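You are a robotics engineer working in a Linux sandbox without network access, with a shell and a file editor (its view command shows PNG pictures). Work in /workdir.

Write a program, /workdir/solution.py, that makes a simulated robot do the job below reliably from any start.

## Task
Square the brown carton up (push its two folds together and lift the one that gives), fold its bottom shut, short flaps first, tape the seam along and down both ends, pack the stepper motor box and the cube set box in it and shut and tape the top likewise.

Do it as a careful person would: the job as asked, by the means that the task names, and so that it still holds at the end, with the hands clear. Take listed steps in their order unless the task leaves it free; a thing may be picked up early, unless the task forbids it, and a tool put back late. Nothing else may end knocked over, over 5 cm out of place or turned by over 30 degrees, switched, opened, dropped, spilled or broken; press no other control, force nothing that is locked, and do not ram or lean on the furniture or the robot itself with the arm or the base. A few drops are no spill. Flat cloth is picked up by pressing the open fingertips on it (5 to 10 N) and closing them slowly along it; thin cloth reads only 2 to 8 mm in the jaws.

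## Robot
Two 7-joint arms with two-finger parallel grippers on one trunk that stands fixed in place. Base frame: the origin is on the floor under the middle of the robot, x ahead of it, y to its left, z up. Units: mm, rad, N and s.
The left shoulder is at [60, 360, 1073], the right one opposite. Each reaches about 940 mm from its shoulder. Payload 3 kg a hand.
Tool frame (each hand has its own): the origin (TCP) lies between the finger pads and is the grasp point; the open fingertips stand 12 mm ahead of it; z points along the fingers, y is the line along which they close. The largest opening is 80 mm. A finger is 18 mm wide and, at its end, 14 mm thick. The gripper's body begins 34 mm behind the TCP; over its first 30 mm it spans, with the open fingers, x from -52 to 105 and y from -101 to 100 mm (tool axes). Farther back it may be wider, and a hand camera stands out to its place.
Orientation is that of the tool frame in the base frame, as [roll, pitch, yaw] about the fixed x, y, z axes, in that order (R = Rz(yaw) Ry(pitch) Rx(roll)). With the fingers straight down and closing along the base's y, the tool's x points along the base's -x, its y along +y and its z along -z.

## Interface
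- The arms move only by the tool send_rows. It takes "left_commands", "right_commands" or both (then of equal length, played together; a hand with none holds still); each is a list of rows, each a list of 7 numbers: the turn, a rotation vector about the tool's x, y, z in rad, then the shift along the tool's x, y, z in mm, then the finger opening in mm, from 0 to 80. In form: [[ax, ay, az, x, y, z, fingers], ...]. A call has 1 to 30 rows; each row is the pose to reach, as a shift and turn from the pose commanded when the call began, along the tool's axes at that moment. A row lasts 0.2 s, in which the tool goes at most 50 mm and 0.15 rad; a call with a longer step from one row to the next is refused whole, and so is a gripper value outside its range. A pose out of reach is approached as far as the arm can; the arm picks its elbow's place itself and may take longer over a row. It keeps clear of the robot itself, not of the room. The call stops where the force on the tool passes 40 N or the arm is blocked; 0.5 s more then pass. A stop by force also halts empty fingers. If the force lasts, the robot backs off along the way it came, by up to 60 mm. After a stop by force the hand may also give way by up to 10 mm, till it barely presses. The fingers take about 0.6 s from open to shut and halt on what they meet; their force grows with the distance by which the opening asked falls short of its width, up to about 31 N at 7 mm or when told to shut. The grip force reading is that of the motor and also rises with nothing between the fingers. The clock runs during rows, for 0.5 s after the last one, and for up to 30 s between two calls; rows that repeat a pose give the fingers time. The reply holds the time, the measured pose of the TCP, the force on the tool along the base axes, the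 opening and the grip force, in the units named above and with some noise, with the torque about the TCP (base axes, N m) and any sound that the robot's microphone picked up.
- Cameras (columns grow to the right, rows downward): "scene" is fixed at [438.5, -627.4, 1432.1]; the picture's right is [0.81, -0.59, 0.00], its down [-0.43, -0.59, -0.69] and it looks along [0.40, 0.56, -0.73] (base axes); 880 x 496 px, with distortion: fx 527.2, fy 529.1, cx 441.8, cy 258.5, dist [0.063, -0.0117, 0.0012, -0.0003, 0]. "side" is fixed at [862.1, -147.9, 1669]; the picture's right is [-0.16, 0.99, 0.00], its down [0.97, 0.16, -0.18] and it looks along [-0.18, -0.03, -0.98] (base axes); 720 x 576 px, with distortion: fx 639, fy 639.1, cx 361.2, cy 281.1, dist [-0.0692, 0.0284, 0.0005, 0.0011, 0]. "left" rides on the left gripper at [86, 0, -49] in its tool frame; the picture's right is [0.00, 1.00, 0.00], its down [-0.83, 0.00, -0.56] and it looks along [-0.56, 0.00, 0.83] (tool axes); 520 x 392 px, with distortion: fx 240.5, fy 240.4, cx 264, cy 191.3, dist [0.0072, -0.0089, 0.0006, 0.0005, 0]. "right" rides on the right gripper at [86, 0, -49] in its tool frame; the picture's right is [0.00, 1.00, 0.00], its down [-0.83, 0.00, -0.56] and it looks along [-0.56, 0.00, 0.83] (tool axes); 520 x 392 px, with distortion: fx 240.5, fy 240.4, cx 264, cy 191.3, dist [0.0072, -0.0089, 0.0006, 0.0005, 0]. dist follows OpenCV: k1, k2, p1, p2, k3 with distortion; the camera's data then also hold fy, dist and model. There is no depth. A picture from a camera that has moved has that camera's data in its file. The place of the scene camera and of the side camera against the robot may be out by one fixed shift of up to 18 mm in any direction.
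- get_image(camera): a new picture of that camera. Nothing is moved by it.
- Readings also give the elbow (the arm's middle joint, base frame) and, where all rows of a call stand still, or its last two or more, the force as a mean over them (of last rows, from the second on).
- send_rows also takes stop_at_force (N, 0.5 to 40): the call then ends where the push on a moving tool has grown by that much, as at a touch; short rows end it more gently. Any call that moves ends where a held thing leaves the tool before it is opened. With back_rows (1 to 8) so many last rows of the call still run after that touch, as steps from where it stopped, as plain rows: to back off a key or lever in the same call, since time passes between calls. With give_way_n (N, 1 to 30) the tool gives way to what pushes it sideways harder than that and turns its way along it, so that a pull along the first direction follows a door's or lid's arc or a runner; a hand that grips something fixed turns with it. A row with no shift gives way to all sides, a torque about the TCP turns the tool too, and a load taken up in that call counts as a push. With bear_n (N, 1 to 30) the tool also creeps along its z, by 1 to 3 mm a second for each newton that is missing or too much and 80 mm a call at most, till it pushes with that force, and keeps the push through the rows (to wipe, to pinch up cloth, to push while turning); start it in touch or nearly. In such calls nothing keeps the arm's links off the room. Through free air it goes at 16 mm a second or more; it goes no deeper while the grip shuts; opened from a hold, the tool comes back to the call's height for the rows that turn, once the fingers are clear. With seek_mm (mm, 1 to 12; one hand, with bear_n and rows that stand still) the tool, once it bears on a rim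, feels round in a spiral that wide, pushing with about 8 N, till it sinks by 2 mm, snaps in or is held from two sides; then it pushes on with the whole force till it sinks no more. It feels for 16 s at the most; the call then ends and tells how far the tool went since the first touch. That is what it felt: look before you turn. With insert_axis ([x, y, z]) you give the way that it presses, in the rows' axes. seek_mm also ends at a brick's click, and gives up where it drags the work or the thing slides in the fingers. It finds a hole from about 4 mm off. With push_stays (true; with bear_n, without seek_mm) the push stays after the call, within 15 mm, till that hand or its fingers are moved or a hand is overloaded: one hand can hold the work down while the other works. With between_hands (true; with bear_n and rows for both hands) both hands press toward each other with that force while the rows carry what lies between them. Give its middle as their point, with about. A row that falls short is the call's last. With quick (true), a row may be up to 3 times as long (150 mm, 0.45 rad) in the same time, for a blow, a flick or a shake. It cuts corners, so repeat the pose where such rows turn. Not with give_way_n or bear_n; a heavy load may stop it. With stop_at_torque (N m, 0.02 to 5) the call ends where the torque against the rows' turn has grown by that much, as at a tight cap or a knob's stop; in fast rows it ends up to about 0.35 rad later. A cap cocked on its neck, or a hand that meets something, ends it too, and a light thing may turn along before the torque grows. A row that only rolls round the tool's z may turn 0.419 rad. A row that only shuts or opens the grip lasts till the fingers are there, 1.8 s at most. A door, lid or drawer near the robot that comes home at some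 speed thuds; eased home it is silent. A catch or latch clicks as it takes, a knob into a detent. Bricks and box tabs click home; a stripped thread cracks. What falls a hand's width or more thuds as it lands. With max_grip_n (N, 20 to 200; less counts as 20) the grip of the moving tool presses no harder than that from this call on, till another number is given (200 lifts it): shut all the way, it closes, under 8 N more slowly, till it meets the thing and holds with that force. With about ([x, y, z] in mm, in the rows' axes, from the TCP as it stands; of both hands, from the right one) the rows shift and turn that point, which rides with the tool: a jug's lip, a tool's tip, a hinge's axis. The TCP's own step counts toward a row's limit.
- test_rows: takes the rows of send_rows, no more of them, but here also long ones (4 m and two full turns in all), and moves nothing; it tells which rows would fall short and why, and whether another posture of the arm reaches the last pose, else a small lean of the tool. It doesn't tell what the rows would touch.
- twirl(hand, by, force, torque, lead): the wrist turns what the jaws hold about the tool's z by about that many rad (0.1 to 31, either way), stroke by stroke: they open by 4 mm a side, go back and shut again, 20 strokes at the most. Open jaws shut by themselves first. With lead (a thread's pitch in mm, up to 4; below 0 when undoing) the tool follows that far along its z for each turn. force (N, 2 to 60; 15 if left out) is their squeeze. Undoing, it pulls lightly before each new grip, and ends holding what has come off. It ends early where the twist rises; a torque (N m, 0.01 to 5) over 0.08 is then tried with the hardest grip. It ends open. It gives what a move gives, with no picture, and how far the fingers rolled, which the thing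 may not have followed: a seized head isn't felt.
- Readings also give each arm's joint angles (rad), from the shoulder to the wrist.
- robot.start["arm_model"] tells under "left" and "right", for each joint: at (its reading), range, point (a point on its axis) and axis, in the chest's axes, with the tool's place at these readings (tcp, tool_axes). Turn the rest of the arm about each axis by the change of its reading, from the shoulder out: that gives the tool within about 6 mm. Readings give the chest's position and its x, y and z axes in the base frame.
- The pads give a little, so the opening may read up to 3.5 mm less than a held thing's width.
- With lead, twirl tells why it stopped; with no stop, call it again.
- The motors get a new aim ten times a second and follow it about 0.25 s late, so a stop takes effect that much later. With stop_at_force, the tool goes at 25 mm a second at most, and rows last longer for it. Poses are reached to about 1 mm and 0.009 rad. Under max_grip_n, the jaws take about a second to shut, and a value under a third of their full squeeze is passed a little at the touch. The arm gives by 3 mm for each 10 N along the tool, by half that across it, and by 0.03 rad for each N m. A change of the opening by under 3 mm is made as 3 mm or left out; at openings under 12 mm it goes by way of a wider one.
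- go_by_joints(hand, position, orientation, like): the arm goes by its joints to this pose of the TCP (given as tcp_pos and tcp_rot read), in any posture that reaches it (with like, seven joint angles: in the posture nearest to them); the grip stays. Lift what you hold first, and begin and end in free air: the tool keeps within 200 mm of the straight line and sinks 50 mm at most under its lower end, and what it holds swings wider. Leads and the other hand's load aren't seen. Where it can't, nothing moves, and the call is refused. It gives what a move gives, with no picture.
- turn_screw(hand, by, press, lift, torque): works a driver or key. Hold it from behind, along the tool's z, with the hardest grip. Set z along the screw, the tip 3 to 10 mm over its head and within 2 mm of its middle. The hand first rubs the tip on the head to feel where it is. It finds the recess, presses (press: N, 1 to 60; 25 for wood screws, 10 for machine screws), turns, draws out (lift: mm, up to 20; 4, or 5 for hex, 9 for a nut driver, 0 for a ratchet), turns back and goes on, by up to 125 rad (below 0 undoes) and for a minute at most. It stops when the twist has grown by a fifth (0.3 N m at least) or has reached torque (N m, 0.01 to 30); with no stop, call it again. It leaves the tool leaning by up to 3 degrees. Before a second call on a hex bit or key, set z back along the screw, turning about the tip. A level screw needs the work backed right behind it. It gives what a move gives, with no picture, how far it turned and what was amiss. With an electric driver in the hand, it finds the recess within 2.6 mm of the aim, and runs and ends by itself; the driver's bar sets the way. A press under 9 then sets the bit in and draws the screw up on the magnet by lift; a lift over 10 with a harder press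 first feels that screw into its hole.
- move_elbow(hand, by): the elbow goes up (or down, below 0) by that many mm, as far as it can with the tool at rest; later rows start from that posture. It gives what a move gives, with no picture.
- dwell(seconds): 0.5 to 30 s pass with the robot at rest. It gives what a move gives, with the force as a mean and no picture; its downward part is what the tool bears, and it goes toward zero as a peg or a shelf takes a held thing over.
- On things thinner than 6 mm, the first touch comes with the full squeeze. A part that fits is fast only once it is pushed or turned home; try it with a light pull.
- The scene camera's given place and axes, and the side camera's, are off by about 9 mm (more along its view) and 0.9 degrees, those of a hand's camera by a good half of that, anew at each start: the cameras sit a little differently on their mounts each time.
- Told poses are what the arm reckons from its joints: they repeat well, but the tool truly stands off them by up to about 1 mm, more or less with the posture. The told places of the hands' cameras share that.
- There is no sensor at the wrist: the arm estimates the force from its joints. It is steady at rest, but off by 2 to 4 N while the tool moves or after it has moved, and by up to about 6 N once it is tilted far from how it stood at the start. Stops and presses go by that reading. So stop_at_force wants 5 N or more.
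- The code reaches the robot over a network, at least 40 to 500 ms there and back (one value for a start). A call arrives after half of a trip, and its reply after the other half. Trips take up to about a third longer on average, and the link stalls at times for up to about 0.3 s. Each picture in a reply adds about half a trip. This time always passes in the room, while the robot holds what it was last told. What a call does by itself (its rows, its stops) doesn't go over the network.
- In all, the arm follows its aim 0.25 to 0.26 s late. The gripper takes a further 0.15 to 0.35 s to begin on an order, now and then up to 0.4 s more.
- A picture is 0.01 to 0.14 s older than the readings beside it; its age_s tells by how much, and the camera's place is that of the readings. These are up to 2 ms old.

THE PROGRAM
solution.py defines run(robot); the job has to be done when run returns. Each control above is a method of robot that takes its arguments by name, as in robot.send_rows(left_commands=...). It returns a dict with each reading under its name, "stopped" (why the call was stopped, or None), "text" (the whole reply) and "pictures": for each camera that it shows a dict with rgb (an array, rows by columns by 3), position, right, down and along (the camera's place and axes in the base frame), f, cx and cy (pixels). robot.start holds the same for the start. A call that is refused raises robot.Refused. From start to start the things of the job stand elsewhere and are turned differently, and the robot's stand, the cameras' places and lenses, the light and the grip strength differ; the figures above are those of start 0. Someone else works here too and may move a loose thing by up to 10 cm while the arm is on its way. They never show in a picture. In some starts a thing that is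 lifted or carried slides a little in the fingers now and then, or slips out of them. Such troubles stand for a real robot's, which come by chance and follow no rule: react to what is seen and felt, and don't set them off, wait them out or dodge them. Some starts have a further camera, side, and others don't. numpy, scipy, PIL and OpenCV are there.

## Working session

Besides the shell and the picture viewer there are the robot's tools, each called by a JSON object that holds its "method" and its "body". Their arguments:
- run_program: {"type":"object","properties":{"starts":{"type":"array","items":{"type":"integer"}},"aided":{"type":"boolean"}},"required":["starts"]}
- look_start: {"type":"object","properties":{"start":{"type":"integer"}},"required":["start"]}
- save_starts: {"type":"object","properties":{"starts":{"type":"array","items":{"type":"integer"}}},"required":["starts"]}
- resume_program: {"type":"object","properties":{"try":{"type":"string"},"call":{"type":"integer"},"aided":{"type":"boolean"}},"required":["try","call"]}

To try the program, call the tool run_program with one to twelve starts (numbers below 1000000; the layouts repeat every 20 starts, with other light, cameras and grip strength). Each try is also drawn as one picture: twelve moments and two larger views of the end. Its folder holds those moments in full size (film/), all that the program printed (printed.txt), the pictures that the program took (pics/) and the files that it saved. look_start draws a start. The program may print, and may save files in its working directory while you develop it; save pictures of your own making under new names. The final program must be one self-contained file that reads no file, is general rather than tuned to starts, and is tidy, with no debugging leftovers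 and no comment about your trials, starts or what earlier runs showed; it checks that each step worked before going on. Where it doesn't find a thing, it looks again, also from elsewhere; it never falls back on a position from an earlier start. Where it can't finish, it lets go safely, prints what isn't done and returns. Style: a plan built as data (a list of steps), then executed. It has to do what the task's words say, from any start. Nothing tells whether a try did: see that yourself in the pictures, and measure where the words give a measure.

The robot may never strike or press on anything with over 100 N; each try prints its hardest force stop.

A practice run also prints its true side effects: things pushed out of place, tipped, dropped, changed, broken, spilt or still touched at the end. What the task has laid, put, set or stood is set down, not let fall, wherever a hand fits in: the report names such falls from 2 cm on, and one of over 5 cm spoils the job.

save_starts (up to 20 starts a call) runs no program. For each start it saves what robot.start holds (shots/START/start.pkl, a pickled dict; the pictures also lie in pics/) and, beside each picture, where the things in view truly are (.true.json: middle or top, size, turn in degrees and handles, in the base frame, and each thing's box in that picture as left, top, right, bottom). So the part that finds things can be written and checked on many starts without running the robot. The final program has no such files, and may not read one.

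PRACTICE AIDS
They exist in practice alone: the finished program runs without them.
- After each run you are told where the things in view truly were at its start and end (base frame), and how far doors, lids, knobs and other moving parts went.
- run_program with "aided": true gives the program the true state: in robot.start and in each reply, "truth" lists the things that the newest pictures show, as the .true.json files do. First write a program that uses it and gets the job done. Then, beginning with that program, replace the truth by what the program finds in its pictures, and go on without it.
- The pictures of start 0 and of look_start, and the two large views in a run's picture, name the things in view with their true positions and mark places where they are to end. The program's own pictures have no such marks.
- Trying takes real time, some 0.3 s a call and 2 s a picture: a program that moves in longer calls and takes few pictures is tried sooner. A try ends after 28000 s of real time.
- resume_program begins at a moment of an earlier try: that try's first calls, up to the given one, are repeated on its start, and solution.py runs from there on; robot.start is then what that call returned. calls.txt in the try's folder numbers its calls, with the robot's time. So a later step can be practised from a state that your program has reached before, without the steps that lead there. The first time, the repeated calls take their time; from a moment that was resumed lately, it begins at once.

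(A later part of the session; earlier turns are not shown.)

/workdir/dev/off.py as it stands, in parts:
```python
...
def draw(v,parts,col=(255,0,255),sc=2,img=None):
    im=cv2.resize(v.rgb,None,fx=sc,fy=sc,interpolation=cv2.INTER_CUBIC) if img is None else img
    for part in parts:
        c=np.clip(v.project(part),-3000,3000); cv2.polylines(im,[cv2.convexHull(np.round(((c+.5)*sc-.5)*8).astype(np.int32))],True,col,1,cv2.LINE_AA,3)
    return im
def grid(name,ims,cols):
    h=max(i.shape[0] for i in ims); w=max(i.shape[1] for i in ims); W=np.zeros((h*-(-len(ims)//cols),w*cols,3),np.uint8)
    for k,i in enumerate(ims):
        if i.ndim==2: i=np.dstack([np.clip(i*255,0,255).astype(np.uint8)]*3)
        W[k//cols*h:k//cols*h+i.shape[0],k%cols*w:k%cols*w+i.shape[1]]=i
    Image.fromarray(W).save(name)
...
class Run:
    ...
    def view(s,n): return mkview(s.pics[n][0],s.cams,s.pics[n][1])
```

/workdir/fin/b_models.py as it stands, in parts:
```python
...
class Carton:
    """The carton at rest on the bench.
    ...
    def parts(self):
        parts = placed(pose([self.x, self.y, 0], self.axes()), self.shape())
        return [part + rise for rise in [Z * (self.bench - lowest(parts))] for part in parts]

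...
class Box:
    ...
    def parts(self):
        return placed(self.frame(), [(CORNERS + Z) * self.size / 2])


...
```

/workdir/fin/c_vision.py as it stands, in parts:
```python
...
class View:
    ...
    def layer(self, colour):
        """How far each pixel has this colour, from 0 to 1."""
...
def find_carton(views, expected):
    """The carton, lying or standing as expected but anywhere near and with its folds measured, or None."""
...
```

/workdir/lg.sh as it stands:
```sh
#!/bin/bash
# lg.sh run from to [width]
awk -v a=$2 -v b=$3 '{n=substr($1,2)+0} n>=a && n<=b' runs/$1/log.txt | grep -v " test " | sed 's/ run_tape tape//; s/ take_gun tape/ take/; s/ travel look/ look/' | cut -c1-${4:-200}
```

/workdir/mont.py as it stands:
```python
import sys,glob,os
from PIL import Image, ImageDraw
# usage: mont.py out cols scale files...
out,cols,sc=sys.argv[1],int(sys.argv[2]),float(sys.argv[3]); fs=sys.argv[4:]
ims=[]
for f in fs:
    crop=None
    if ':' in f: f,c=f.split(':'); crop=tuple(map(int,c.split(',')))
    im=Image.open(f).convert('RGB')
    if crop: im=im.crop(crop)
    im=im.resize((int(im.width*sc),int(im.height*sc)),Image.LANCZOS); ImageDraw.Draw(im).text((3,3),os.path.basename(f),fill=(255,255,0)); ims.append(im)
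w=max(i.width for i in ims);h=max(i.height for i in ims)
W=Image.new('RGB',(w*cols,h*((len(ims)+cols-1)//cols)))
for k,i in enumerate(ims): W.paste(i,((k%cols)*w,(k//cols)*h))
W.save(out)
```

```bash
cd /workdir && ./lg.sh 040_start0 166 205 260| sed -E 's/ l\[[^F]*(F[^ ]*) o[0-9.]+( T\[[^]]*\])? r/ L\1 r/' | cut -c1-170; echo; ./lg.sh 040_start13 196 256 260| sed -E 's/ l\[[^F]*(F[^ ]*) o[0-9.]+( T\[[^]]*\])? r/ L\1 r/' | cut -c1-190
```

```text
#166 400s  travel take LF[-4,0,7] r[797,-639,880] e[0.2,0.4,0.6] F[2,1,-0] o59.9 T[-0.53,0.11,0.06] 
#167 pic right take C[685.5,-70.5,856] y166.0 t90 w87 b(90,93,90,95) S[795,247,765] y0.0 Q[644,247,755] y0.0 G[843,-622,769] y1.0
#167 = find_gun T[842.8,-622.5,769.7] y1.2 z0.0 0.2s
#168 403s  take LF[-4,0,7] r[797,-640,816] e[-0.3,0.4,1.2] F[-1,-0,1] o59.9 T[-0.27,0.22,-0.01] 
#169 405s  take LF[-4,1,7] r[797,-640,770] e[-0.2,0,0.3] F[-1,-1,0] o59.9 
#170 408s  jaws take LF[-3,0,7] r[797,-640,770] e[-0.5,0,0.8] F[2,0,-0] o21.9 T[-0.24,0.42,0.09] 
#171 415s  take r[712,-350,1133] e[-0.1,-0.2,0.9] F[-2,-3,-7] o21.9 T[-0.24,0.06,-0.25] 
#172 417s  take LF[-2,-0,7] r[725,-288,1160] e[-0.1,-0.1,0.1] F[-1,-4,-8] o21.9 T[-0.5,-0.08,-0.17] 
#173 420s  LF[-2,1,7] r[846,-113,1120] e[-1.3,0.6,0.2] F[-2,-2,-7] o21.9 T[-0.54,0.07,-0.27] 
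#174 422s  roll LF[-2,0,7] r[847,-113,1040] e[-0.8,0.4,0.4] F[-1,-2,-7] o21.9 T[-0.49,-0.01,-0.15] 
#175 424s  roll meet r[835,-110,1041] e[-0.7,0.1,0.5] F[-2,-1,-7] o21.9 T[-0.55,0.21,-0.47] 
#176 425s  roll meet r[829,-109,1040] e[-0.5,0.2,0.4] F[1,-2,-8] o21.9 T[-0.52,0.05,-0.31] 
#177 427s  roll meet LF[-3,1,7] r[826,-108,1041] e[0.2,-0.4,1.2] F[2,-3,-7] o21.9 T[-0.69,-0.32,-0.45] 
#178 429s  roll LF[-4,1,7] r[822,-108,1041] e[0.8,-1.1,0.8] F[3,-2,-7] o21.9 T[-0.83,-0.81,-0.61] 
#179 434s  roll LF[-3,1,7] r[814,-105,1105] e[-0.4,-0,0.5] F[-1,-0,-7] o21.9 T[-0.95,-0.02,-0.11] heard: rip, rip 
#180 436s  roll meet LF[-3,1,7] r[792,-99,1114] e[-0.5,0,-0.2] F[-2,-2,-7] o21.9 T[-0.57,0.02,-0.31] 
#181 437s  roll meet LF[-3,1,8] r[792,-99,1108] e[-0.7,0.3,0.7] F[-2,-3,-7] o21.9 T[-0.62,0.05,-0.28] 
#182 439s  roll meet r[792,-99,1106] e[-0.7,0.2,2.7] F[-1,-2,1] o21.9 T[-0.75,0.1,-0.24] heard: rip 
#183 445s  roll LF[-2,1,7] r[694,-74,1106] e[-0.2,0.1,3.6] F[-1,-6,3] o21.9 T[-0.69,-0.28,-0.18] heard: rip, rip, rip 
#184 447s  l[607,-42,958] e[-0.3,-0.6,0.2] F[-1,-0,-2] o45.9 
#185 453s  l[699,-15,926] e[0.4,-0.5,0.2] F[-3,0,1] o79.9 T[0.01,-0.22,0.57] 
#186 455s  l[699,-15,919] e[0.2,-0.2,9.3] F[-4,-1,18] o79.9 T[0.32,0.08,0.35] 
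#187 462s  roll LF[-4,-1,18] r[565,-41,1110] e[-0.7,-0.1,-0.2] F[-1,-3,-7] o21.9 T[-0.62,-0.07,-0.43] heard: rip, rip, rip 
#188 469s  roll LF[-4,-1,18] r[380,7,957] e[-0.7,0,0.6] F[-2,-4,-8] o21.9 T[-0.47,0.02,-0.13] 
#189 471s  roll meet LF[-4,-1,18] r[384,6,937] e[-0.7,-0.1,0.3] F[-3,-3,-6] o21.9 T[-0.74,0.11,-0.32] 
#190 473s  roll meet LF[-5,-1,18] r[390,4,937] e[-0.9,0.1,0] F[-1,-2,-7] o21.9 T[-0.69,0.02,-0.13] 
#191 474s  roll meet LF[-2,-2,18] r[392,4,936] e[-3,0.9,-0.4] F[-7,-2,-7] o21.9 T[-0.66,0.13,-0.2] heard: rip 
#192 478s  roll LF[-0,-1,17] r[394,4,893] e[-2.7,0.8,0.1] F[-5,-2,-7] o21.9 T[-0.42,0.07,0.02] 
#193 482s  roll LF[-0,-2,18] r[444,-10,988] e[-1.1,-0.4,0.2] F[-3,-2,-9] o21.9 T[-0.44,0.43,-0.24] 
#194 485s  roll LF[-0,-2,18] r[495,-23,1026] e[-2.2,0.6,0.7] F[-6,-0,-5] o21.9 T[-0.7,0.82,-0.23] heard: snap 
#195 487s  roll LF[-1,-1,18] r[460,-14,1026] e[-1.5,-0,0.7] F[-1,-4,-7] o21.9 T[-0.55,0.34,-0.07] 
#196 488s  LF[1,-1,-1] r[460,-14,1026] e[-1.2,0.1,0.5] F[-1,-4,-7] o21.9 T[-0.49,0.33,-0.05] 
#197 492s  LF[0,2,0] r[575,-250,1163] e[-1.2,-0,0.3] F[-2,-3,-7] o21.9 T[-0.64,-0.12,-0.33] 
#198 499s  put_gun_back tape r[670,-640,981] e[-0.8,0.3,0.6] F[1,1,-5] o21.9 T[-0.55,0.41,0.12] 
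#199 503s  put_gun_back tape r[797,-641,786] e[0.2,-0.4,1] F[-0,1,-5] o21.9 T[-0.4,0.29,0.17] 
#200 505s  put_gun_back tape r[798,-641,772] e[1,-0.5,2] F[-2,0,-1] o21.9 T[-0.25,-0.43,-0.07] 
#201 508s  jaws put_gun_back tape r[798,-640,771] e[0.6,-0.1,1] F[2,-0,-0] o59.9 
#202 510s  put_gun_back tape r[797,-640,880] e[-0.1,0.1,0.7] F[0,-0,1] o59.9 T[-0.25,0.06,0.01] 
#204 512s  look see_carton tape LF[1,-0,0] r[797,-640,938] e[-0.3,0.8,-0.1] F[1,0,-2] o59.9 
#205 517s  look see_carton tape LF[-1,-1,-1] r[748,-182,1043] e[0.1,0.4,0.2] F[1,0,0] o79.9 T[-0.37,-0.1,0.11] 

#196 388s  travel take LF[-2,-2,8] r[733,-647,879] e[-0.7,-0,-0.1] F[0,0,-1] o60.1 
#197 pic right take C[689,-75.5,856] y166.0 t90 w88 b(90,95,90,96) S[594,292,765] y0.0 Q[796,292,755] y-180.0 G[778,-628,769] y2.0
#197 = find_gun T[778.8,-628.7,769] y2.5 z0.0 0.2s
#198 389s  take LF[-2,-2,7] r[734,-648,815] e[0.1,-0.2,0.6] F[-1,-0,-0] o60.1 T[0.06,-0.27,-0.03] 
#199 392s  take LF[-2,-2,7] r[733,-648,769] e[-0.3,-0.4,-0.1] F[-1,1,-0] o60.1 
#200 394s  jaws take LF[-2,-2,7] r[733,-647,769] e[-0.4,0.5,-0.3] F[1,1,-1] o21.8 
#201 401s  take LF[-1,-2,7] r[717,-353,1133] e[0,-0.5,-0.2] F[-1,3,-6] o21.8 T[0.04,0.21,-0.17] 
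#202 402s  take LF[-2,-1,7] r[730,-294,1159] e[-0.3,-0.4,-0.3] F[0,4,-6] o21.8 
#203 405s  LF[-2,1,8] r[852,-118,1120] e[-0.4,0,0.1] F[1,5,-6] o21.8 T[-0.05,0.31,0.13] 
#204 407s  roll LF[-2,1,8] r[853,-118,1039] e[0.2,0.4,-0.2] F[-0,3,-6] o21.8 T[-0.15,0.2,-0.02] 
#205 408s  roll meet LF[-2,1,8] r[841,-115,1039] e[0.3,-0,-0.5] F[0,4,-6] o21.8 T[0.11,0.3,-0.05] 
#206 410s  roll meet LF[-2,0,8] r[834,-114,1039] e[0.3,-0.3,-0.2] F[-0,4,-6] o21.8 
#207 411s  roll meet LF[-2,0,8] r[831,-113,1040] e[0.9,-0.5,0.2] F[3,3,-5] o21.8 T[-0.16,-0.21,-0.11] 
#208 412s  roll LF[-4,1,8] r[826,-112,1039] e[1.7,-0.7,-0.8] F[6,4,-4] o22.1 T[-0.28,-0.61,-0.13] 
#209 417s  roll LF[-4,2,8] r[818,-109,1104] e[-0.2,0.2,0.1] F[1,4,-5] o21.8 T[-0.03,0.32,0.04] heard: rip, rip 
#210 419s  roll meet LF[-4,0,8] r[797,-104,1113] e[-0.4,0,0.1] F[-0,4,-5] o21.8 
#211 420s  roll meet LF[-4,0,7] r[798,-104,1106] e[0.1,-0.1,-0.3] F[-0,4,-6] o21.8 T[-0.06,0.3,-0.08] 
#212 422s  roll meet LF[-3,1,7] r[798,-105,1104] e[0,-0.4,2.3] F[1,4,1] o21.8 T[-0.09,0.4,-0.03] heard: rip 
#213 428s  roll LF[-3,1,7] r[699,-79,1105] e[0.1,-0.2,4.2] F[3,2,8] o21.8 heard: rip, rip, rip 
#214 429s  LF[-1,-3,-3] r[699,-79,1105] e[0.1,-0.1,4.3] F[2,3,8] o21.8 
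#215 435s  LF[-3,-0,0] r[699,-79,1105] e[0.1,0.1,4.2] F[1,2,9] o21.8 
#216 437s  LF[-6,1,16] r[699,-79,1105] e[-0.2,0.1,4.2] F[2,3,8] o21.8 
#217 444s  roll LF[-7,1,17] r[570,-46,1110] e[-0.1,0.2,0.2] F[0,3,-5] o21.8 T[0.05,0.2,-0.17] heard: snap, rip, rip 
#218 450s  roll LF[-4,0,16] r[385,1,956] e[-0.2,0.1,0.4] F[1,3,-5] o21.8 T[0.01,0.43,0.15] 
#219 452s  roll meet LF[-4,-0,15] r[389,0,936] e[-0.4,0.1,0.3] F[0,3,-5] o21.8 T[-0.02,0.44,0.01] 
#220 453s  roll meet LF[-4,-0,15] r[396,-2,936] e[-0.3,-0.2,0.3] F[-0,4,-5] o21.8 T[-0.1,0.42,-0.07] 
#221 454s  roll meet LF[-2,-1,15] r[397,-2,936] e[-3,1,-0.3] F[-6,4,-4] o21.8 T[0.02,0.81,-0.23] 
#222 458s  roll LF[-0,-1,14] r[398,-1,892] e[-2.9,1.4,0.2] F[-5,6,-5] o21.8 T[0.04,0.59,0.1] 
#223 461s  roll LF[-1,-1,15] r[448,-16,987] e[-1,-0.6,-0.1] F[-1,3,-6] o21.8 T[0.13,0.72,-0.1] 
#224 464s  roll LF[-0,-1,15] r[500,-28,1024] e[-1.8,0.6,-0.2] F[-5,5,-7] o22.1 T[0.31,1.11,-0.24] heard: snap 
#225 466s  roll LF[-1,-1,15] r[466,-19,1025] e[-0.3,0.3,0.1] F[0,3,-5] o22.1 T[0.04,0.34,-0.12] 
#226 467s  l[704,-19,928] e[0.2,0,-0.6] F[-3,-1,-2] o79.6 T[-0.27,-0.34,0.28] 
#227 471s  LF[-2,0,1] r[582,-255,1162] e[-0.1,0.1,0.1] F[-1,4,-6] o21.8 T[0,0.36,-0.17] 
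#228 478s  put_gun_back tape r[650,-648,1000] e[-0.4,-0.1,-0] F[1,1,-4] o21.8 T[-0.2,0.63,0.13] 
#229 480s  put_gun_back tape r[733,-648,784] e[-0.8,-0.4,-0.3] F[-3,2,-4] o21.8 T[-0.27,-0.51,0.1] 
#230 482s  put_gun_back tape r[733,-648,770] e[-0.2,-0.3,0.7] F[-0,2,-0] o21.8 T[-0.31,-0.25,0.02] 
#231 484s  jaws put_gun_back tape r[733,-648,769] e[-0.3,0.2,-0.4] F[-1,2,-1] o59.8 
#232 486s  put_gun_back tape r[732,-648,878] e[-1.2,0.1,-0.9] F[-0,1,0] o59.8 
#234 487s  look see_carton tape LF[-3,1,2] r[733,-647,936] e[-0.9,0.3,-0.5] F[-0,1,-1] o59.8 
#235 492s  look see_carton tape LF[-0,0,0] r[753,-187,1042] e[-0.2,0.2,-0.4] F[-0,1,-2] o79.8 
#236 pic left look see_carton tape C[690,-74,856] y167.0 t90 w87 b(90,95,90,96) S[594,292,765] y0.0 Q[796,292,755] y-180.0
#237 pic right look see_carton tape C[690,-74,856] y167.0 t90 w87 b(90,95,90,96) S[594,292,765] y0.0 Q[796,292,755] y-180.0
#237 = find_carton C[689.2,-75] y-12.9 w87.6 f[87,90,86,92] r0 p0 b740.0 0.3s
#237 = tape_shown (0.80 0.88 0.10) 0.0s
#237 PRINT Trouble (tape the bottom): the tape does not cover the seam and both ends.
#238 494s  jaws let_go withdraw LF[-0,0,0] r[753,-187,1042] e[-0.4,0.3,-0.3] F[-0,1,-1] o79.8 
#239 499s  travel rest let_go withdraw LF[-0,-1,-0] r[500,-360,1080] e[-0.1,0.2,-0.4] F[-1,2,-0] o79.8 
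#240 503s go_b ease withdraw LF[1,-0,-1] r[500,-360,1080] e[-0.2,0.4,-0.4] F[0,0,1] o79.8 
#241 508s go_b ease withdraw LF[-1,-0,0] r[500,-360,1080] e[0.1,0.5,-0.4] F[0,1,-0] o79.8 
#241 STEP 8 tape the bottom
#243 512s  look see_carton LF[-1,-0,-0] r[753,-186,1044] e[-0.3,0.1,-0.4] F[0,0,-2] o79.8 
#244 pic left look see_carton C[690,-74,856] y167.0 t90 w87 b(90,95,90,96) S[594,292,765] y0.0 Q[796,292,755] y-180.0
#245 pic right look see_carton C[690,-74,856] y167.0 t90 w87 b(90,95,90,96) S[594,292,765] y0.0 Q[796,292,755] y-180.0
#245 = find_carton C[689.5,-75] y-12.9 w87.6 f[87,89,86,94] r0 p0 b740.0 0.4s
#247 518s  look see_gun tape LF[-1,-1,-1] r[669,-603,971] e[0.1,-0.4,0.3] F[-2,1,0] o79.8 T[-0.02,-0.25,-0.03] 
#248 pic right look see_gun tape Cfront[709,-5,856] y167.0 t90 S[594,292,765] y0.0 Q[796,292,755] y-180.0 G[778,-629,769] y2.0
#248 = find_gun T[778.4,-629.5,769] y2.5 z0.0 0.2s
#249 522s  travel come_to_carton tape l[619,-59,992] e[-0.4,0.1,0.4] F[-0,-1,-1] o45.6 
#250 pic left come_to_carton tape C[690,-74,856] y167.0 t90 w87 b(90,95,90,96) S[594,292,765] y0.0 Q[796,292,755] y-180.0 G[778,-629,769] y2.0
#250 = carton_shift 0.00 0.1s
#251 525s  tape l[619,-59,926] e[0,0.3,-0.3] F[-1,-2,2] o45.6 T[0.22,-0.01,0.28] 
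#252 527s  tape l[619,-59,918] e[-0.1,-0.2,4.2] F[-3,1,9] o45.6 
#253 530s  travel take LF[-2,-0,9] r[733,-649,879] e[-0.4,-0.3,0.2] F[-1,0,-0] o59.8 
#254 pic right take C[689.5,-74.5,856] y167.0 t90 w87 b(90,95,90,96) S[594,292,765] y0.0 Q[796,292,755] y-180.0 G[778,-629,769] y2.0
#254 = find_gun T[843.6,-594.6,769] y-156.9 z0.0 0.2s
#254 PRINT Trouble (tape the bottom): the tape gun is not where it was.
#255 533s  jaws let_go withdraw LF[-1,-1,3] r[733,-649,879] e[-0.3,-0.2,0.2] F[-1,0,-0] o79.8 
#256 534s  travel rest let_go withdraw LF[-1,-3,-2] r[733,-648,941] e[-0.5,0.3,-0.4] F[1,1,-1] o79.8 
```

```bash
cd /workdir && sed -n 154,157p runs/040_start5/calls.txt | cut -c1-300; for s in 0 1 3 4 5 7 8 10 11 12 13; do echo -n "$s: "; grep -E "put_gun_back" runs/040_start$s/log.txt | grep -E ",78[3-7]\] e" | sed -E 's/^(#[0-9]+).* r\[[^F]*F(\[[^]]*\]) o[0-9.]+ ?(T\[[^]]*\])?.*/\1 \2\3/' | tr '\n' ' '; echo; done; ./lg.sh 040_start5 350 356 ; ./lg.sh 040_start1 153 175 | grep -E "pic right|STOP|=" ; python - <<'E'
exec(open('/workdir/dev/off.py').read())
r=Run('039_start6')
grid('/workdir/tmp/m.png',[r.view(n).rgb for n in (194,198,220,356,360,383)],3)
E
```

```text
154 314.9 s send_rows
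155 321.6 s send_rows
156 323.2 s send_rows
157 325.8 s send_rows
0: #199 [-0,1,-5]T[-0.4,0.29,0.17] #256 [-0,0,-4]T[-0.25,0.24,0.1] #421 [-0,-1,-4]T[-0.42,0.15,0.22] 
1: #206 [0,0,-5]T[-0.2,0.29,0.02] #387 [1,2,-3]T[-0.44,0.4,0.07] 
3: #221 [2,1,-2]T[-0.24,0.33,-0.02] #400 [1,2,-3]T[-0.3,0.46,-0.01] 
4: #184 [-2,-1,-5] #349 [-2,-3,-5] 
5: #183 [1,1,-1]T[-0.31,-0.02,-0.32] #240 [2,1,-2]T[-0.19,0.23,-0.11] #298 [1,-1,-5]T[0.12,0.41,-0.2] 
7: #183 [1,-0,-4]T[-0.07,0.27,-0.04] #241 [2,0,-4]T[-0.19,0.41,-0.1] #298 [1,-1,-3]T[0.04,0.31,-0.16] #355 [1,-1,-4]T[-0.01,0.26,-0.08] 
8: #197 [-1,1,-4]T[-0.29,0.2,0.08] 
10: #193 [-2,-0,-5] #374 [-1,0,-5]T[0.02,0.29,0.05] 
11: #183 [-1,-2,-6] #240 [-1,-1,-7] #298 [-1,-3,-6]T[0.13,0.16,0.21] #356 [-1,-2,-7] 
12: #251 [0,1,-4]T[-0.33,0.48,0.09] #416 [-1,0,-2]T[-0.02,0.12,0.26] 
13: #229 [-3,2,-4]T[-0.27,-0.51,0.1] 
#350 792s  roll l[711,-17,918] e[2.2,0.2,8.3] F[3,-2,16] o79.7 T[0.14,0.14,0.25] r[505,-27,1026] e[-1.1,0.3,0.2] F[-4,0,-4] o22.3 T[0.26,0.74,-0.25] 
#351 794s  roll l[711,-17,918] e[2.2,0.3,8.3] F[4,-2,16] o79.7 T[0.15,0.16,0.27] r[534,-32,1040] e[-2.5,2.8,2.6] F[-8,3,3] o23.6 T[0.4,0.82,-0.23] 
#352 796s  roll l[711,-17,918] e[2.2,0.3,8.3] F[2,-1,17] o79.7 T[0.15,0.14,0.26] r[501,-26,1037] e[-0.2,-0.2,-0.2] F[-0,-2,-7] o23.6 T[0.31,0.3,-0.15] 
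#353 797s  l[709,-17,930] e[0.1,0.3,-0.4] F[3,-1,-0] o80.0 T[0.02,0.26,-0.16] r[501,-26,1037] e[0.1,-0.2,-0.1] F[-0,-1,-7] o23.6 T[0.36,0.31,-0.15] 
#354 800s  l[743,121,1028] e[0.3,0.2,-0.3] F[1,-1,1] o80.0 r[588,-254,1164] e[-0.3,-0.3,0.4] F[0,-0,-7] o22.0 T[0.39,0.25,-0.19] 
#355 804s  put_gun_back tape r[714,-383,1120] e[64.4,266.4,118.5] F[1,-0,0] o0.0 T[0.18,0.25,-0.07] heard: thud STOP stopped in row 13 (right hand): the held thing left the tool; the commanded pose is
#355 PRINT Trouble (tape the bottom): stopped in row 13 (right hand): the held thing left the tool.
#356 806s  jaws let_go withdraw l[743,120,1028] e[0,-0.2,-0.3] F[1,-0,1] o80.0 r[714,-383,1120] e[0,-0.1,-0.1] F[1,-0,0] o20.1 T[0.18,0.24,-0.09] 
#155 379s  take l[622,-58,922] e[0.7,-0.6,7.3] F[-0,1,7] o46.0 r[661,-561,980] e[-50.7,-213.1,-149] F[0,2,1] o0.0 T[-0.26,0.13,0.13] STOP stopped in row 10 (right hand): the held thing left the tool; 
#164 pic right look see_carton C[690.5,-77,856] y164.0 t90 w87 b(53,93,53,95) S[796,303,765] y180.0 Q[597,303,755] y-1.0
#164 = find_carton C[690.3,-77.1] y-15.7 w88.0 f[54,91,53,92] r0 p0 b740.9 0.4s
#167 pic right look see_gun tape C[690.5,-77,856] y164.0 t90 w87 b(53,93,-,-) S[796,303,765] y180.0 Q[597,303,755] y-1.0 G[683,-614,769] y14.0
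#167 = find_gun T[683.6,-613.6,769.9] y13.3 z0.0 0.2s
#169 = carton_shift 1.50 0.1s
#174 pic right take C[690.5,-76.5,856] y165.0 t90 w87 b(90,93,90,95) S[796,303,765] y180.0 Q[597,303,755] y-1.0 G[683,-614,769] y14.0
#174 = find_gun T[683.7,-613.9,769.9] y13.4 z0.0 0.2s
```

View /workdir/tmp/m.png

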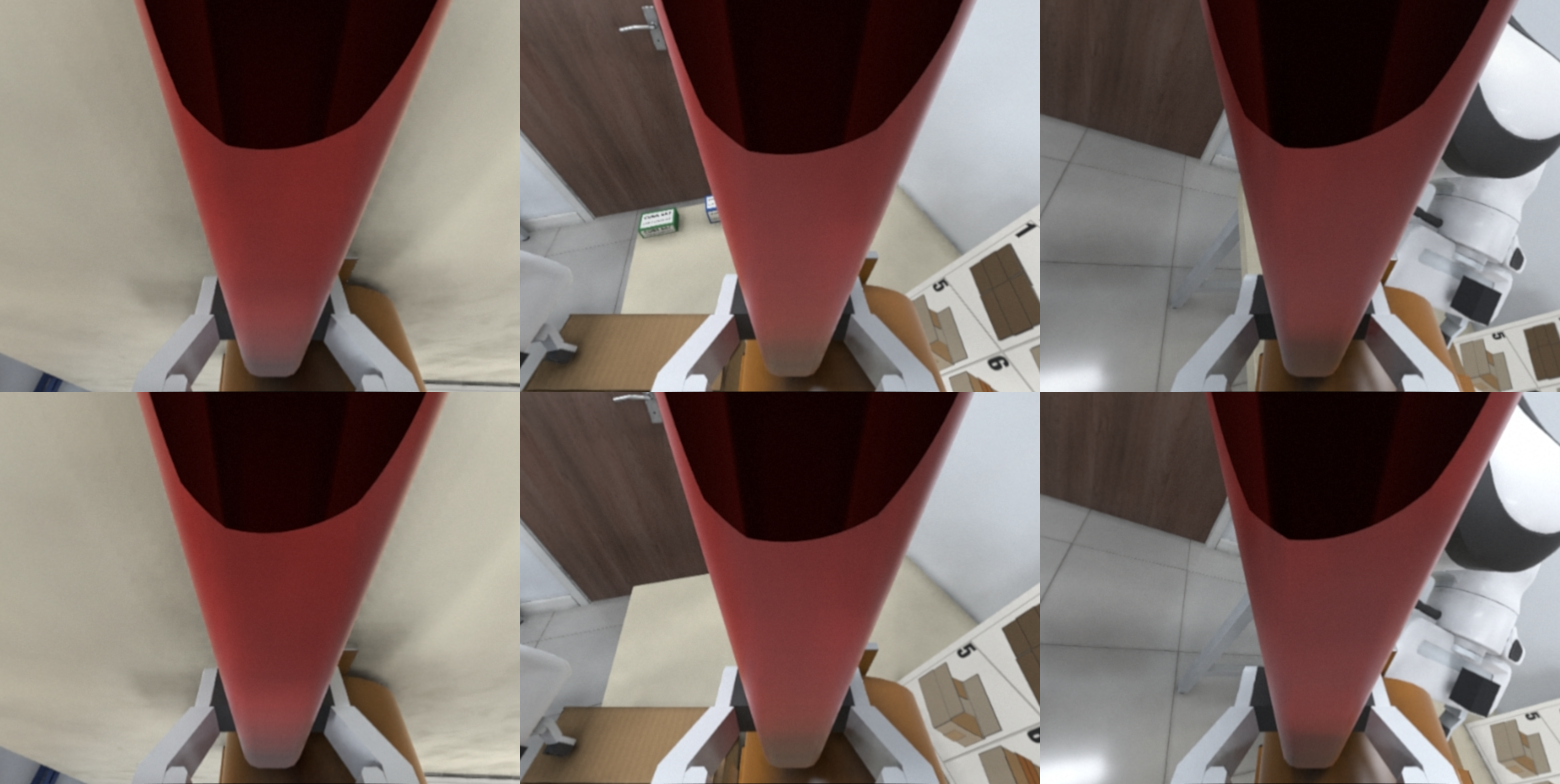

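```bash
cd /workdir && ls runs/040_start5/film | tail -4; python mont.py tmp/m.png 2 0.9 $(ls runs/040_start5/film/*.png | tail -2); ./lg.sh 040_start9 138 179 230 | grep -v -E "look see|withdraw|carton_shift"; for s in 1 8; do grep -B2 "passed its limit" runs/040_start$s/log.txt | head -3| cut -c1-250; done; for s in 3 10 12; do grep -B1 "out of reach" runs/040_start$s/log.txt | grep -v " test " | head -3 | cut -c1-330; done
```

```text
08_427s.png
09_532s.png
10_737s.png
11_814s.png
#138 = find_carton C[678.6,-81.9] y-14.6 w88.1 f[-30,-0,-30,-0] r0 p0 b740.3 0.4s
#138 STEP 6 fold the short bottom flaps
#139 268s  travel come_to_carton come_over fold_sho l[558,-51,998] e[-0.9,-0.2,-0] F[-0,0,-1] o0.0 T[-0.01,-0.25,0.08] r[794,-112,1003] e[0.2,0.4,-0.3] F[0,-1,-2] o0.0 T[-0.12,-0.27,0.01] 
#140 pic left come_to_carton come_over fold_short_flap C[679,-81,856] y166.0 t90 w87 b(-30,0,-31,-0) S[796,347,765] y0.0 Q[595,347,755] y180.0
#141 pic right come_to_carton come_over fold_short_flap C[679,-81,856] y166.0 t90 w87 b(-30,0,-31,-0) S[796,347,765] y0.0 Q[595,347,755] y180.0
#142 275s  trace fold_short_flaps l[604,-63,900] e[-0.5,-0.6,6.5] F[-0,0,11] o0.0 r[748,-99,895] e[0.8,0.5,4.5] F[-0,-0,7] o0.0 T[-0.43,-0.12,0.13] 
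#143 278s  trace fold_short_flaps l[604,-63,896] e[11.4,-3.4,14.4] F[1,0,5] o0.0 T[-0.09,-0.28,-0.06] r[748,-98,891] e[-10.4,4.6,13.2] F[-5,1,7] o0.0 T[-0.28,-0.15,-0.08] left hand out of reach, approached as far as the arm can: r
#143 PRINT Trouble (fold the short bottom flaps): a pose is out of reach.
#148 STEP 6 fold the short bottom flaps
#152 = find_carton C[681.6,-82.8] y-14.6 w90.5 f[-30,24,-30,76] r0 p0 b740.3 0.4s
#153 299s  travel come_to_carton come_over fold_sho l[562,-52,999] e[0.4,-0.4,0.1] F[-1,-0,-1] o0.0 T[-0.08,-0.33,-0.03] r[797,-112,1003] e[0,0.4,-0.1] F[-2,-1,-1] o0.0 T[-0.22,-0.3,-0.12] 
#154 pic left come_to_carton come_over fold_short_flap C[682,-82,856] y166.0 t90 w90 b(-30,73,-30,73) S[796,347,765] y0.0 Q[595,347,755] y180.0
#155 pic right come_to_carton come_over fold_short_flap C[682,-82,856] y166.0 t90 w90 b(-30,73,-30,73) S[796,347,765] y0.0 Q[595,347,755] y180.0
#156 307s  trace fold_short_flaps l[607,-65,900] e[-0.4,-1.1,6.9] F[-2,1,11] o0.0 T[-0.1,-0.31,0.02] r[750,-100,894] e[-0.1,0.8,3.4] F[-3,1,6] o0.0 T[-0.29,-0.49,-0.04] 
#157 310s  trace fold_short_flaps l[598,-61,886] e[2.4,-0.9,4.6] F[7,-1,7] o0.0 r[759,-100,886] e[-3,4.2,7.4] F[-12,3,12] o0.0 T[-0.31,-0.24,-0.19] 
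#158 336s dwel wait fold_short_flaps l[598,-61,886] e[2.5,-1,4.5] F[8,-2,6] o0.0 r[759,-100,886] e[-2.6,4.2,7.4] F[-11,3,12] o0.0 T[-0.22,-0.21,-0.19] 
#159 338s  trace fold_short_flaps l[612,-65,915] e[-0.2,0.3,0.4] F[-0,0,-2] o0.0 T[-0.18,-0.21,-0.09] r[752,-101,912] e[-0.2,0.4,0.1] F[-1,0,-2] o0.0 T[-0.21,-0.12,-0.11] 
#164 = find_carton C[686.9,-85.3] y-14.5 w89.6 f[-30,92,-30,92] r0 p0 b740.3 0.4s
#164 STEP 7 fold the long bottom flaps
#165 345s  travel come_to_carton come_over press_lo l[721,45,995] e[0.2,0,0] F[0,0,-0] o49.8 r[654,-216,995] e[0.4,-0.1,-0.1] F[0,1,-0] o50.2 T[-0.4,-0.36,0.02] 
#166 pic left come_to_carton come_over press_long_flap C[687,-84.5,856] y166.0 t90 w89 b(-30,97,-31,96) S[796,347,765] y0.0 Q[595,347,755] y180.0 G[808,-495,769] y12.0
#167 pic right come_to_carton come_over press_long_flap C[687,-84.5,856] y166.0 t90 w89 b(-30,97,-31,96) S[796,347,765] y0.0 Q[595,347,755] y180.0 G[808,-495,769] y12.0
#168 353s  trace press_long_flaps fold_long_flaps l[699,-39,932] e[0.6,-0,4.2] F[2,0,6] o49.8 r[676,-131,933] e[0.8,0.1,5.1] F[0,-2,10] o49.8 T[-0.03,-0.1,0.23] 
#169 355s  trace press_long_flaps fold_long_flaps l[700,-42,921] e[1.2,-2.8,13.9] F[1,3,6] o50.2 T[0.07,0.19,-0.2] r[677,-128,922] e[2,2.8,14.6] F[-3,-2,9] o50.2 STOP stopped in row 6 (right hand): the force on the tool passed its
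#169 PRINT Trouble (fold the long bottom flaps): stopped in row 6 (right hand): the force on the tool passed its limit at 40 N (the readings are from after the stop).
#174 STEP 5 spread the long bottom flaps
#178 = find_carton C[685.2,-79.5] y-15.2 w91.5 f[43,23,45,94] r0 p0 b740.3 0.4s
#179 378s  travel come_to_carton come_over spread_l l[676,-48,1000] e[-4.6,9.5,6.4] F[-6,14,-2] o50.2 T[-0.56,-0.24,-0.5] r[693,-110,998] e[3.5,-8,4.7] F[4,-15,2] o50.2 T[0.64,0.08,0.3] left hand out of reach, approached as far as
#179 PRINT Trouble (spread the long bottom flaps): a pose is out of reach.
#314 = carton_shift 1.50 0.1s
#315 793s  trace press_long_flaps fold_long_flaps l[699,-17,818] e[0.1,-0.8,4.5] F[0,0,10] o79.6 T[-0.19,0.34,-0.05] r[675,-113,869] e[1.3,0.6,4.6] F[2,-0,6] o49.6 T[0.03,0.24,0.36] 
#316 795s  trace press_long_flaps fold_long_flaps r[676,-109,853] e[1.5,3.5,14.4] F[-1,-1,7] o50.0 T[-0.12,0.34,0.17] STOP stopped in row 6 (right hand): the force on the tool passed its limit at 40 N (the readings are from after the
#306 = carton_shift 3.25 0.1s
#307 642s  trace press_long_flaps fold_long_flaps l[704,-19,818] e[0.7,-0.6,4.9] F[-0,-1,13] o79.9 T[0.02,0.37,0.05] r[678,-115,867] e[0.9,1.4,4.2] F[-1,-2,7] o50.0 T[0.35,-0.04,0.17] 
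#308 643s  trace press_long_flaps fold_long_flaps r[680,-111,852] e[1.8,3.6,14.4] F[-3,-3,6] o50.0 STOP stopped in row 6 (right hand): the force on the tool passed its limit at 40 N (the readings are from after the
#328 = carton_shift 0.87 0.1s
#329 666s  trace press_long_flaps fold_long_flaps l[700,-19,818] e[0.7,-1,5] F[-1,3,13] o79.7 T[-0.37,0.01,0.11] r[670,-126,883] e[-3.1,-11.6,19.4] F[-0,-2,4] o49.9 right hand out of reach, approached as far as the arm can: row 27 (row 27: the arm would meet the other arm; short by 5.0 mm and 0.017 rad) 
#329 PRINT Trouble (fold the long top flaps): a pose is out of reach.
#302 = carton_shift 2.99 0.1s
#303 755s  trace press_long_flaps fold_long_flaps l[699,-18,818] e[0.6,-0.1,6.1] F[-3,-1,14] o79.5 T[0.24,0,0.11] r[667,-144,890] e[-7.2,-28.1,26.9] F[1,-2,-1] o50.1 right hand out of reach, approached as far as the arm can: row 24 (row 24: the arm would meet the other arm; short by 8.0 mm and 0.0 rad) 
#303 PRINT Trouble (fold the long top flaps): a pose is out of reach.
#176 332s  trace fold_short_flaps l[604,-59,899] e[-0.3,-1.7,6.8] F[-2,1,14] o0.0 T[-0.07,0.27,-0.09] r[748,-95,894] e[0.7,0.2,4.7] F[-1,-0,7] o0.0 
#177 335s  trace fold_short_flaps l[605,-58,895] e[11.7,-3.9,14.5] F[0,0,8] o0.0 r[749,-95,890] e[-10.4,4.2,13.6] F[-7,2,11] o0.0 left hand out of reach, approached as far as the arm can: row 2 (row 2: the arm would meet the other arm; short by 4.0 mm and 0.07 rad) 
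#177 PRINT Trouble (fold the short bottom flaps): a pose is out of reach.
```

View /workdir/tmp/m.png

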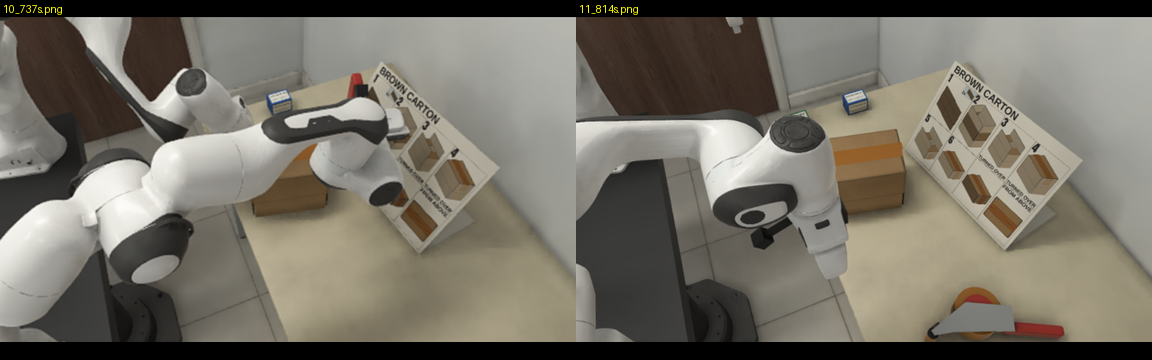

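```bash
cd /workdir
grep -E "STEP 2|find_carton|slide_flat_carton [lr]\[|PRINT" runs/040_start3/log.txt | sed -n 1,26p | cut -c1-150
cat > tmp/t3.py <<'E'
exec(open('/workdir/dev/off.py').read())
ims=[]
for a in sys.argv[1:]:
    s,n=a.split(':'); n=int(n); r=Run(s)
    k,e=[(k,e) for m,k,e in r.log['finds'] if m==n][0]; e=Carton(*[tuple(x) if isinstance(x,list) else x for x in e]); vs=[r.view(i) for i in range(n-k+1,n+1)]
    c=find_carton(vs,e) or e
    for v in vs: ims+= [draw(v,c.parts(),sc=1), v.layer('card')]
grid('/workdir/tmp/m.png',ims,4)
E
python tmp/t3.py 040_start5:191 040_start9:152
```

```text
#60 STEP 2 slide the flat carton into reach
#62 80s  travel look see_carton slide_flat_carton l[654,-170,965] e[-1.1,-0.1,-0.8] F[-1,1,2] o79.7 r[801,-379,966] e[-0.1,0.4,-0.2] F[0,-1,-2] o80.0 
#64 = find_carton C[736.9,-268.2] y-66.4 w2.4 f[1,1,0,-1] r90 p0 b740.0 0.2s
#65 84s  travel rest slide_flat_carton l[500,361,1080] e[-0.5,0.9,0.1] F[-1,0,2] o79.7 
#66 88s  travel come_to_carton slide_flat_carton r[737,-267,790] e[0.2,0.8,-0.3] F[1,0,1] o80.0 
#68 91s  slide_flat_carton r[739,-268,764] e[1.7,0.5,9] F[-4,0,18] o80.0 
#69 96s  slide_flat_carton r[716,-84,764] e[4.4,1.2,8.6] F[4,-1,15] o80.0 T[-0.19,0.24,0.2] 
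#71 97s  travel look see_carton slide_flat_carton l[500,361,1080] e[-0.2,0.6,-0.1] F[0,1,2] o79.7 T[-0.25,0,-0.05] r[712,-85,862] e[-0.2,0.1,-0.2] F[1
#72 102s  travel look see_carton slide_flat_carton l[629,13,966] e[-0.7,0.2,-0.2] F[-2,1,0] o79.7 r[777,-196,966] e[0.7,0.1,-0.1] F[1,1,-0] o80.0 
#74 = find_carton C[714,-98] y-70.7 w2.2 f[1,-0,0,-1] r90 p0 b740.0 0.2s
#75 105s  travel rest slide_flat_carton l[500,361,1080] e[-0.1,0.6,0.2] F[-1,0,1] o79.7 
#76 110s  travel come_to_carton slide_flat_carton r[714,-98,790] e[0.1,0.3,-0.1] F[2,2,1] o80.0 
#78 112s  slide_flat_carton r[716,-97,764] e[2,1,8.8] F[-3,0,16] o80.0 T[-0.06,0.25,0.02] 
#79 114s  slide_flat_carton r[715,-84,764] e[3.4,1.3,8.8] F[4,2,13] o80.0 T[-0.3,-0.06,0.24] 
#81 116s  travel look see_carton slide_flat_carton l[500,360,1080] e[-0.2,0.5,0.1] F[0,1,3] o79.7 r[712,-85,862] e[0.2,0.3,0.1] F[1,0,1] o80.0 
#82 120s  travel look see_carton slide_flat_carton l[629,13,966] e[-0.4,-0.1,-0.2] F[-2,2,-0] o79.7 T[-0.34,-0.14,-0.05] r[777,-196,966] e[0.9,0.4,0] 
#84 = find_carton C[712.1,-85.6] y-79.8 w1.9 f[1,-0,-0,-1] r90 p0 b740.0 0.2s
#85 124s  travel rest slide_flat_carton l[500,361,1080] e[0.1,0.8,0.3] F[-2,2,1] o79.7 T[-0.25,-0.28,-0.12] 
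#86 128s  travel come_to_carton slide_flat_carton r[712,-85,790] e[0.3,0.6,0.4] F[1,3,1] o80.0 
#88 131s  slide_flat_carton r[714,-84,764] e[1.8,1.2,8.6] F[-2,-0,18] o80.0 
#89 132s  slide_flat_carton r[716,-84,764] e[3.8,1.1,8.6] F[2,1,14] o80.0 T[-0.22,-0.03,0.28] 
#91 134s  travel look see_carton slide_flat_carton l[500,360,1080] e[0,0.5,0.2] F[0,1,2] o79.7 r[712,-85,862] e[-0.2,0,-0.5] F[2,0,-1] o80.0 T[0.15,0.
#92 138s  travel look see_carton slide_flat_carton l[630,13,966] e[-0.2,-0,-0.5] F[-2,1,2] o79.7 T[-0.31,-0.02,-0.08] r[776,-196,966] e[0.2,0.1,-0.3] 
#94 = find_carton C[712.7,-84.3] y-85.6 w1.7 f[2,-1,-1,-1] r90 p0 b740.0 0.2s
#95 141s  travel rest slide_flat_carton l[500,360,1081] e[-0.5,0.3,0.6] F[-1,-0,1] o79.7 
#96 146s  travel come_to_carton slide_flat_carton r[713,-84,790] e[0,0.4,0] F[-0,-0,1] o80.0 
```

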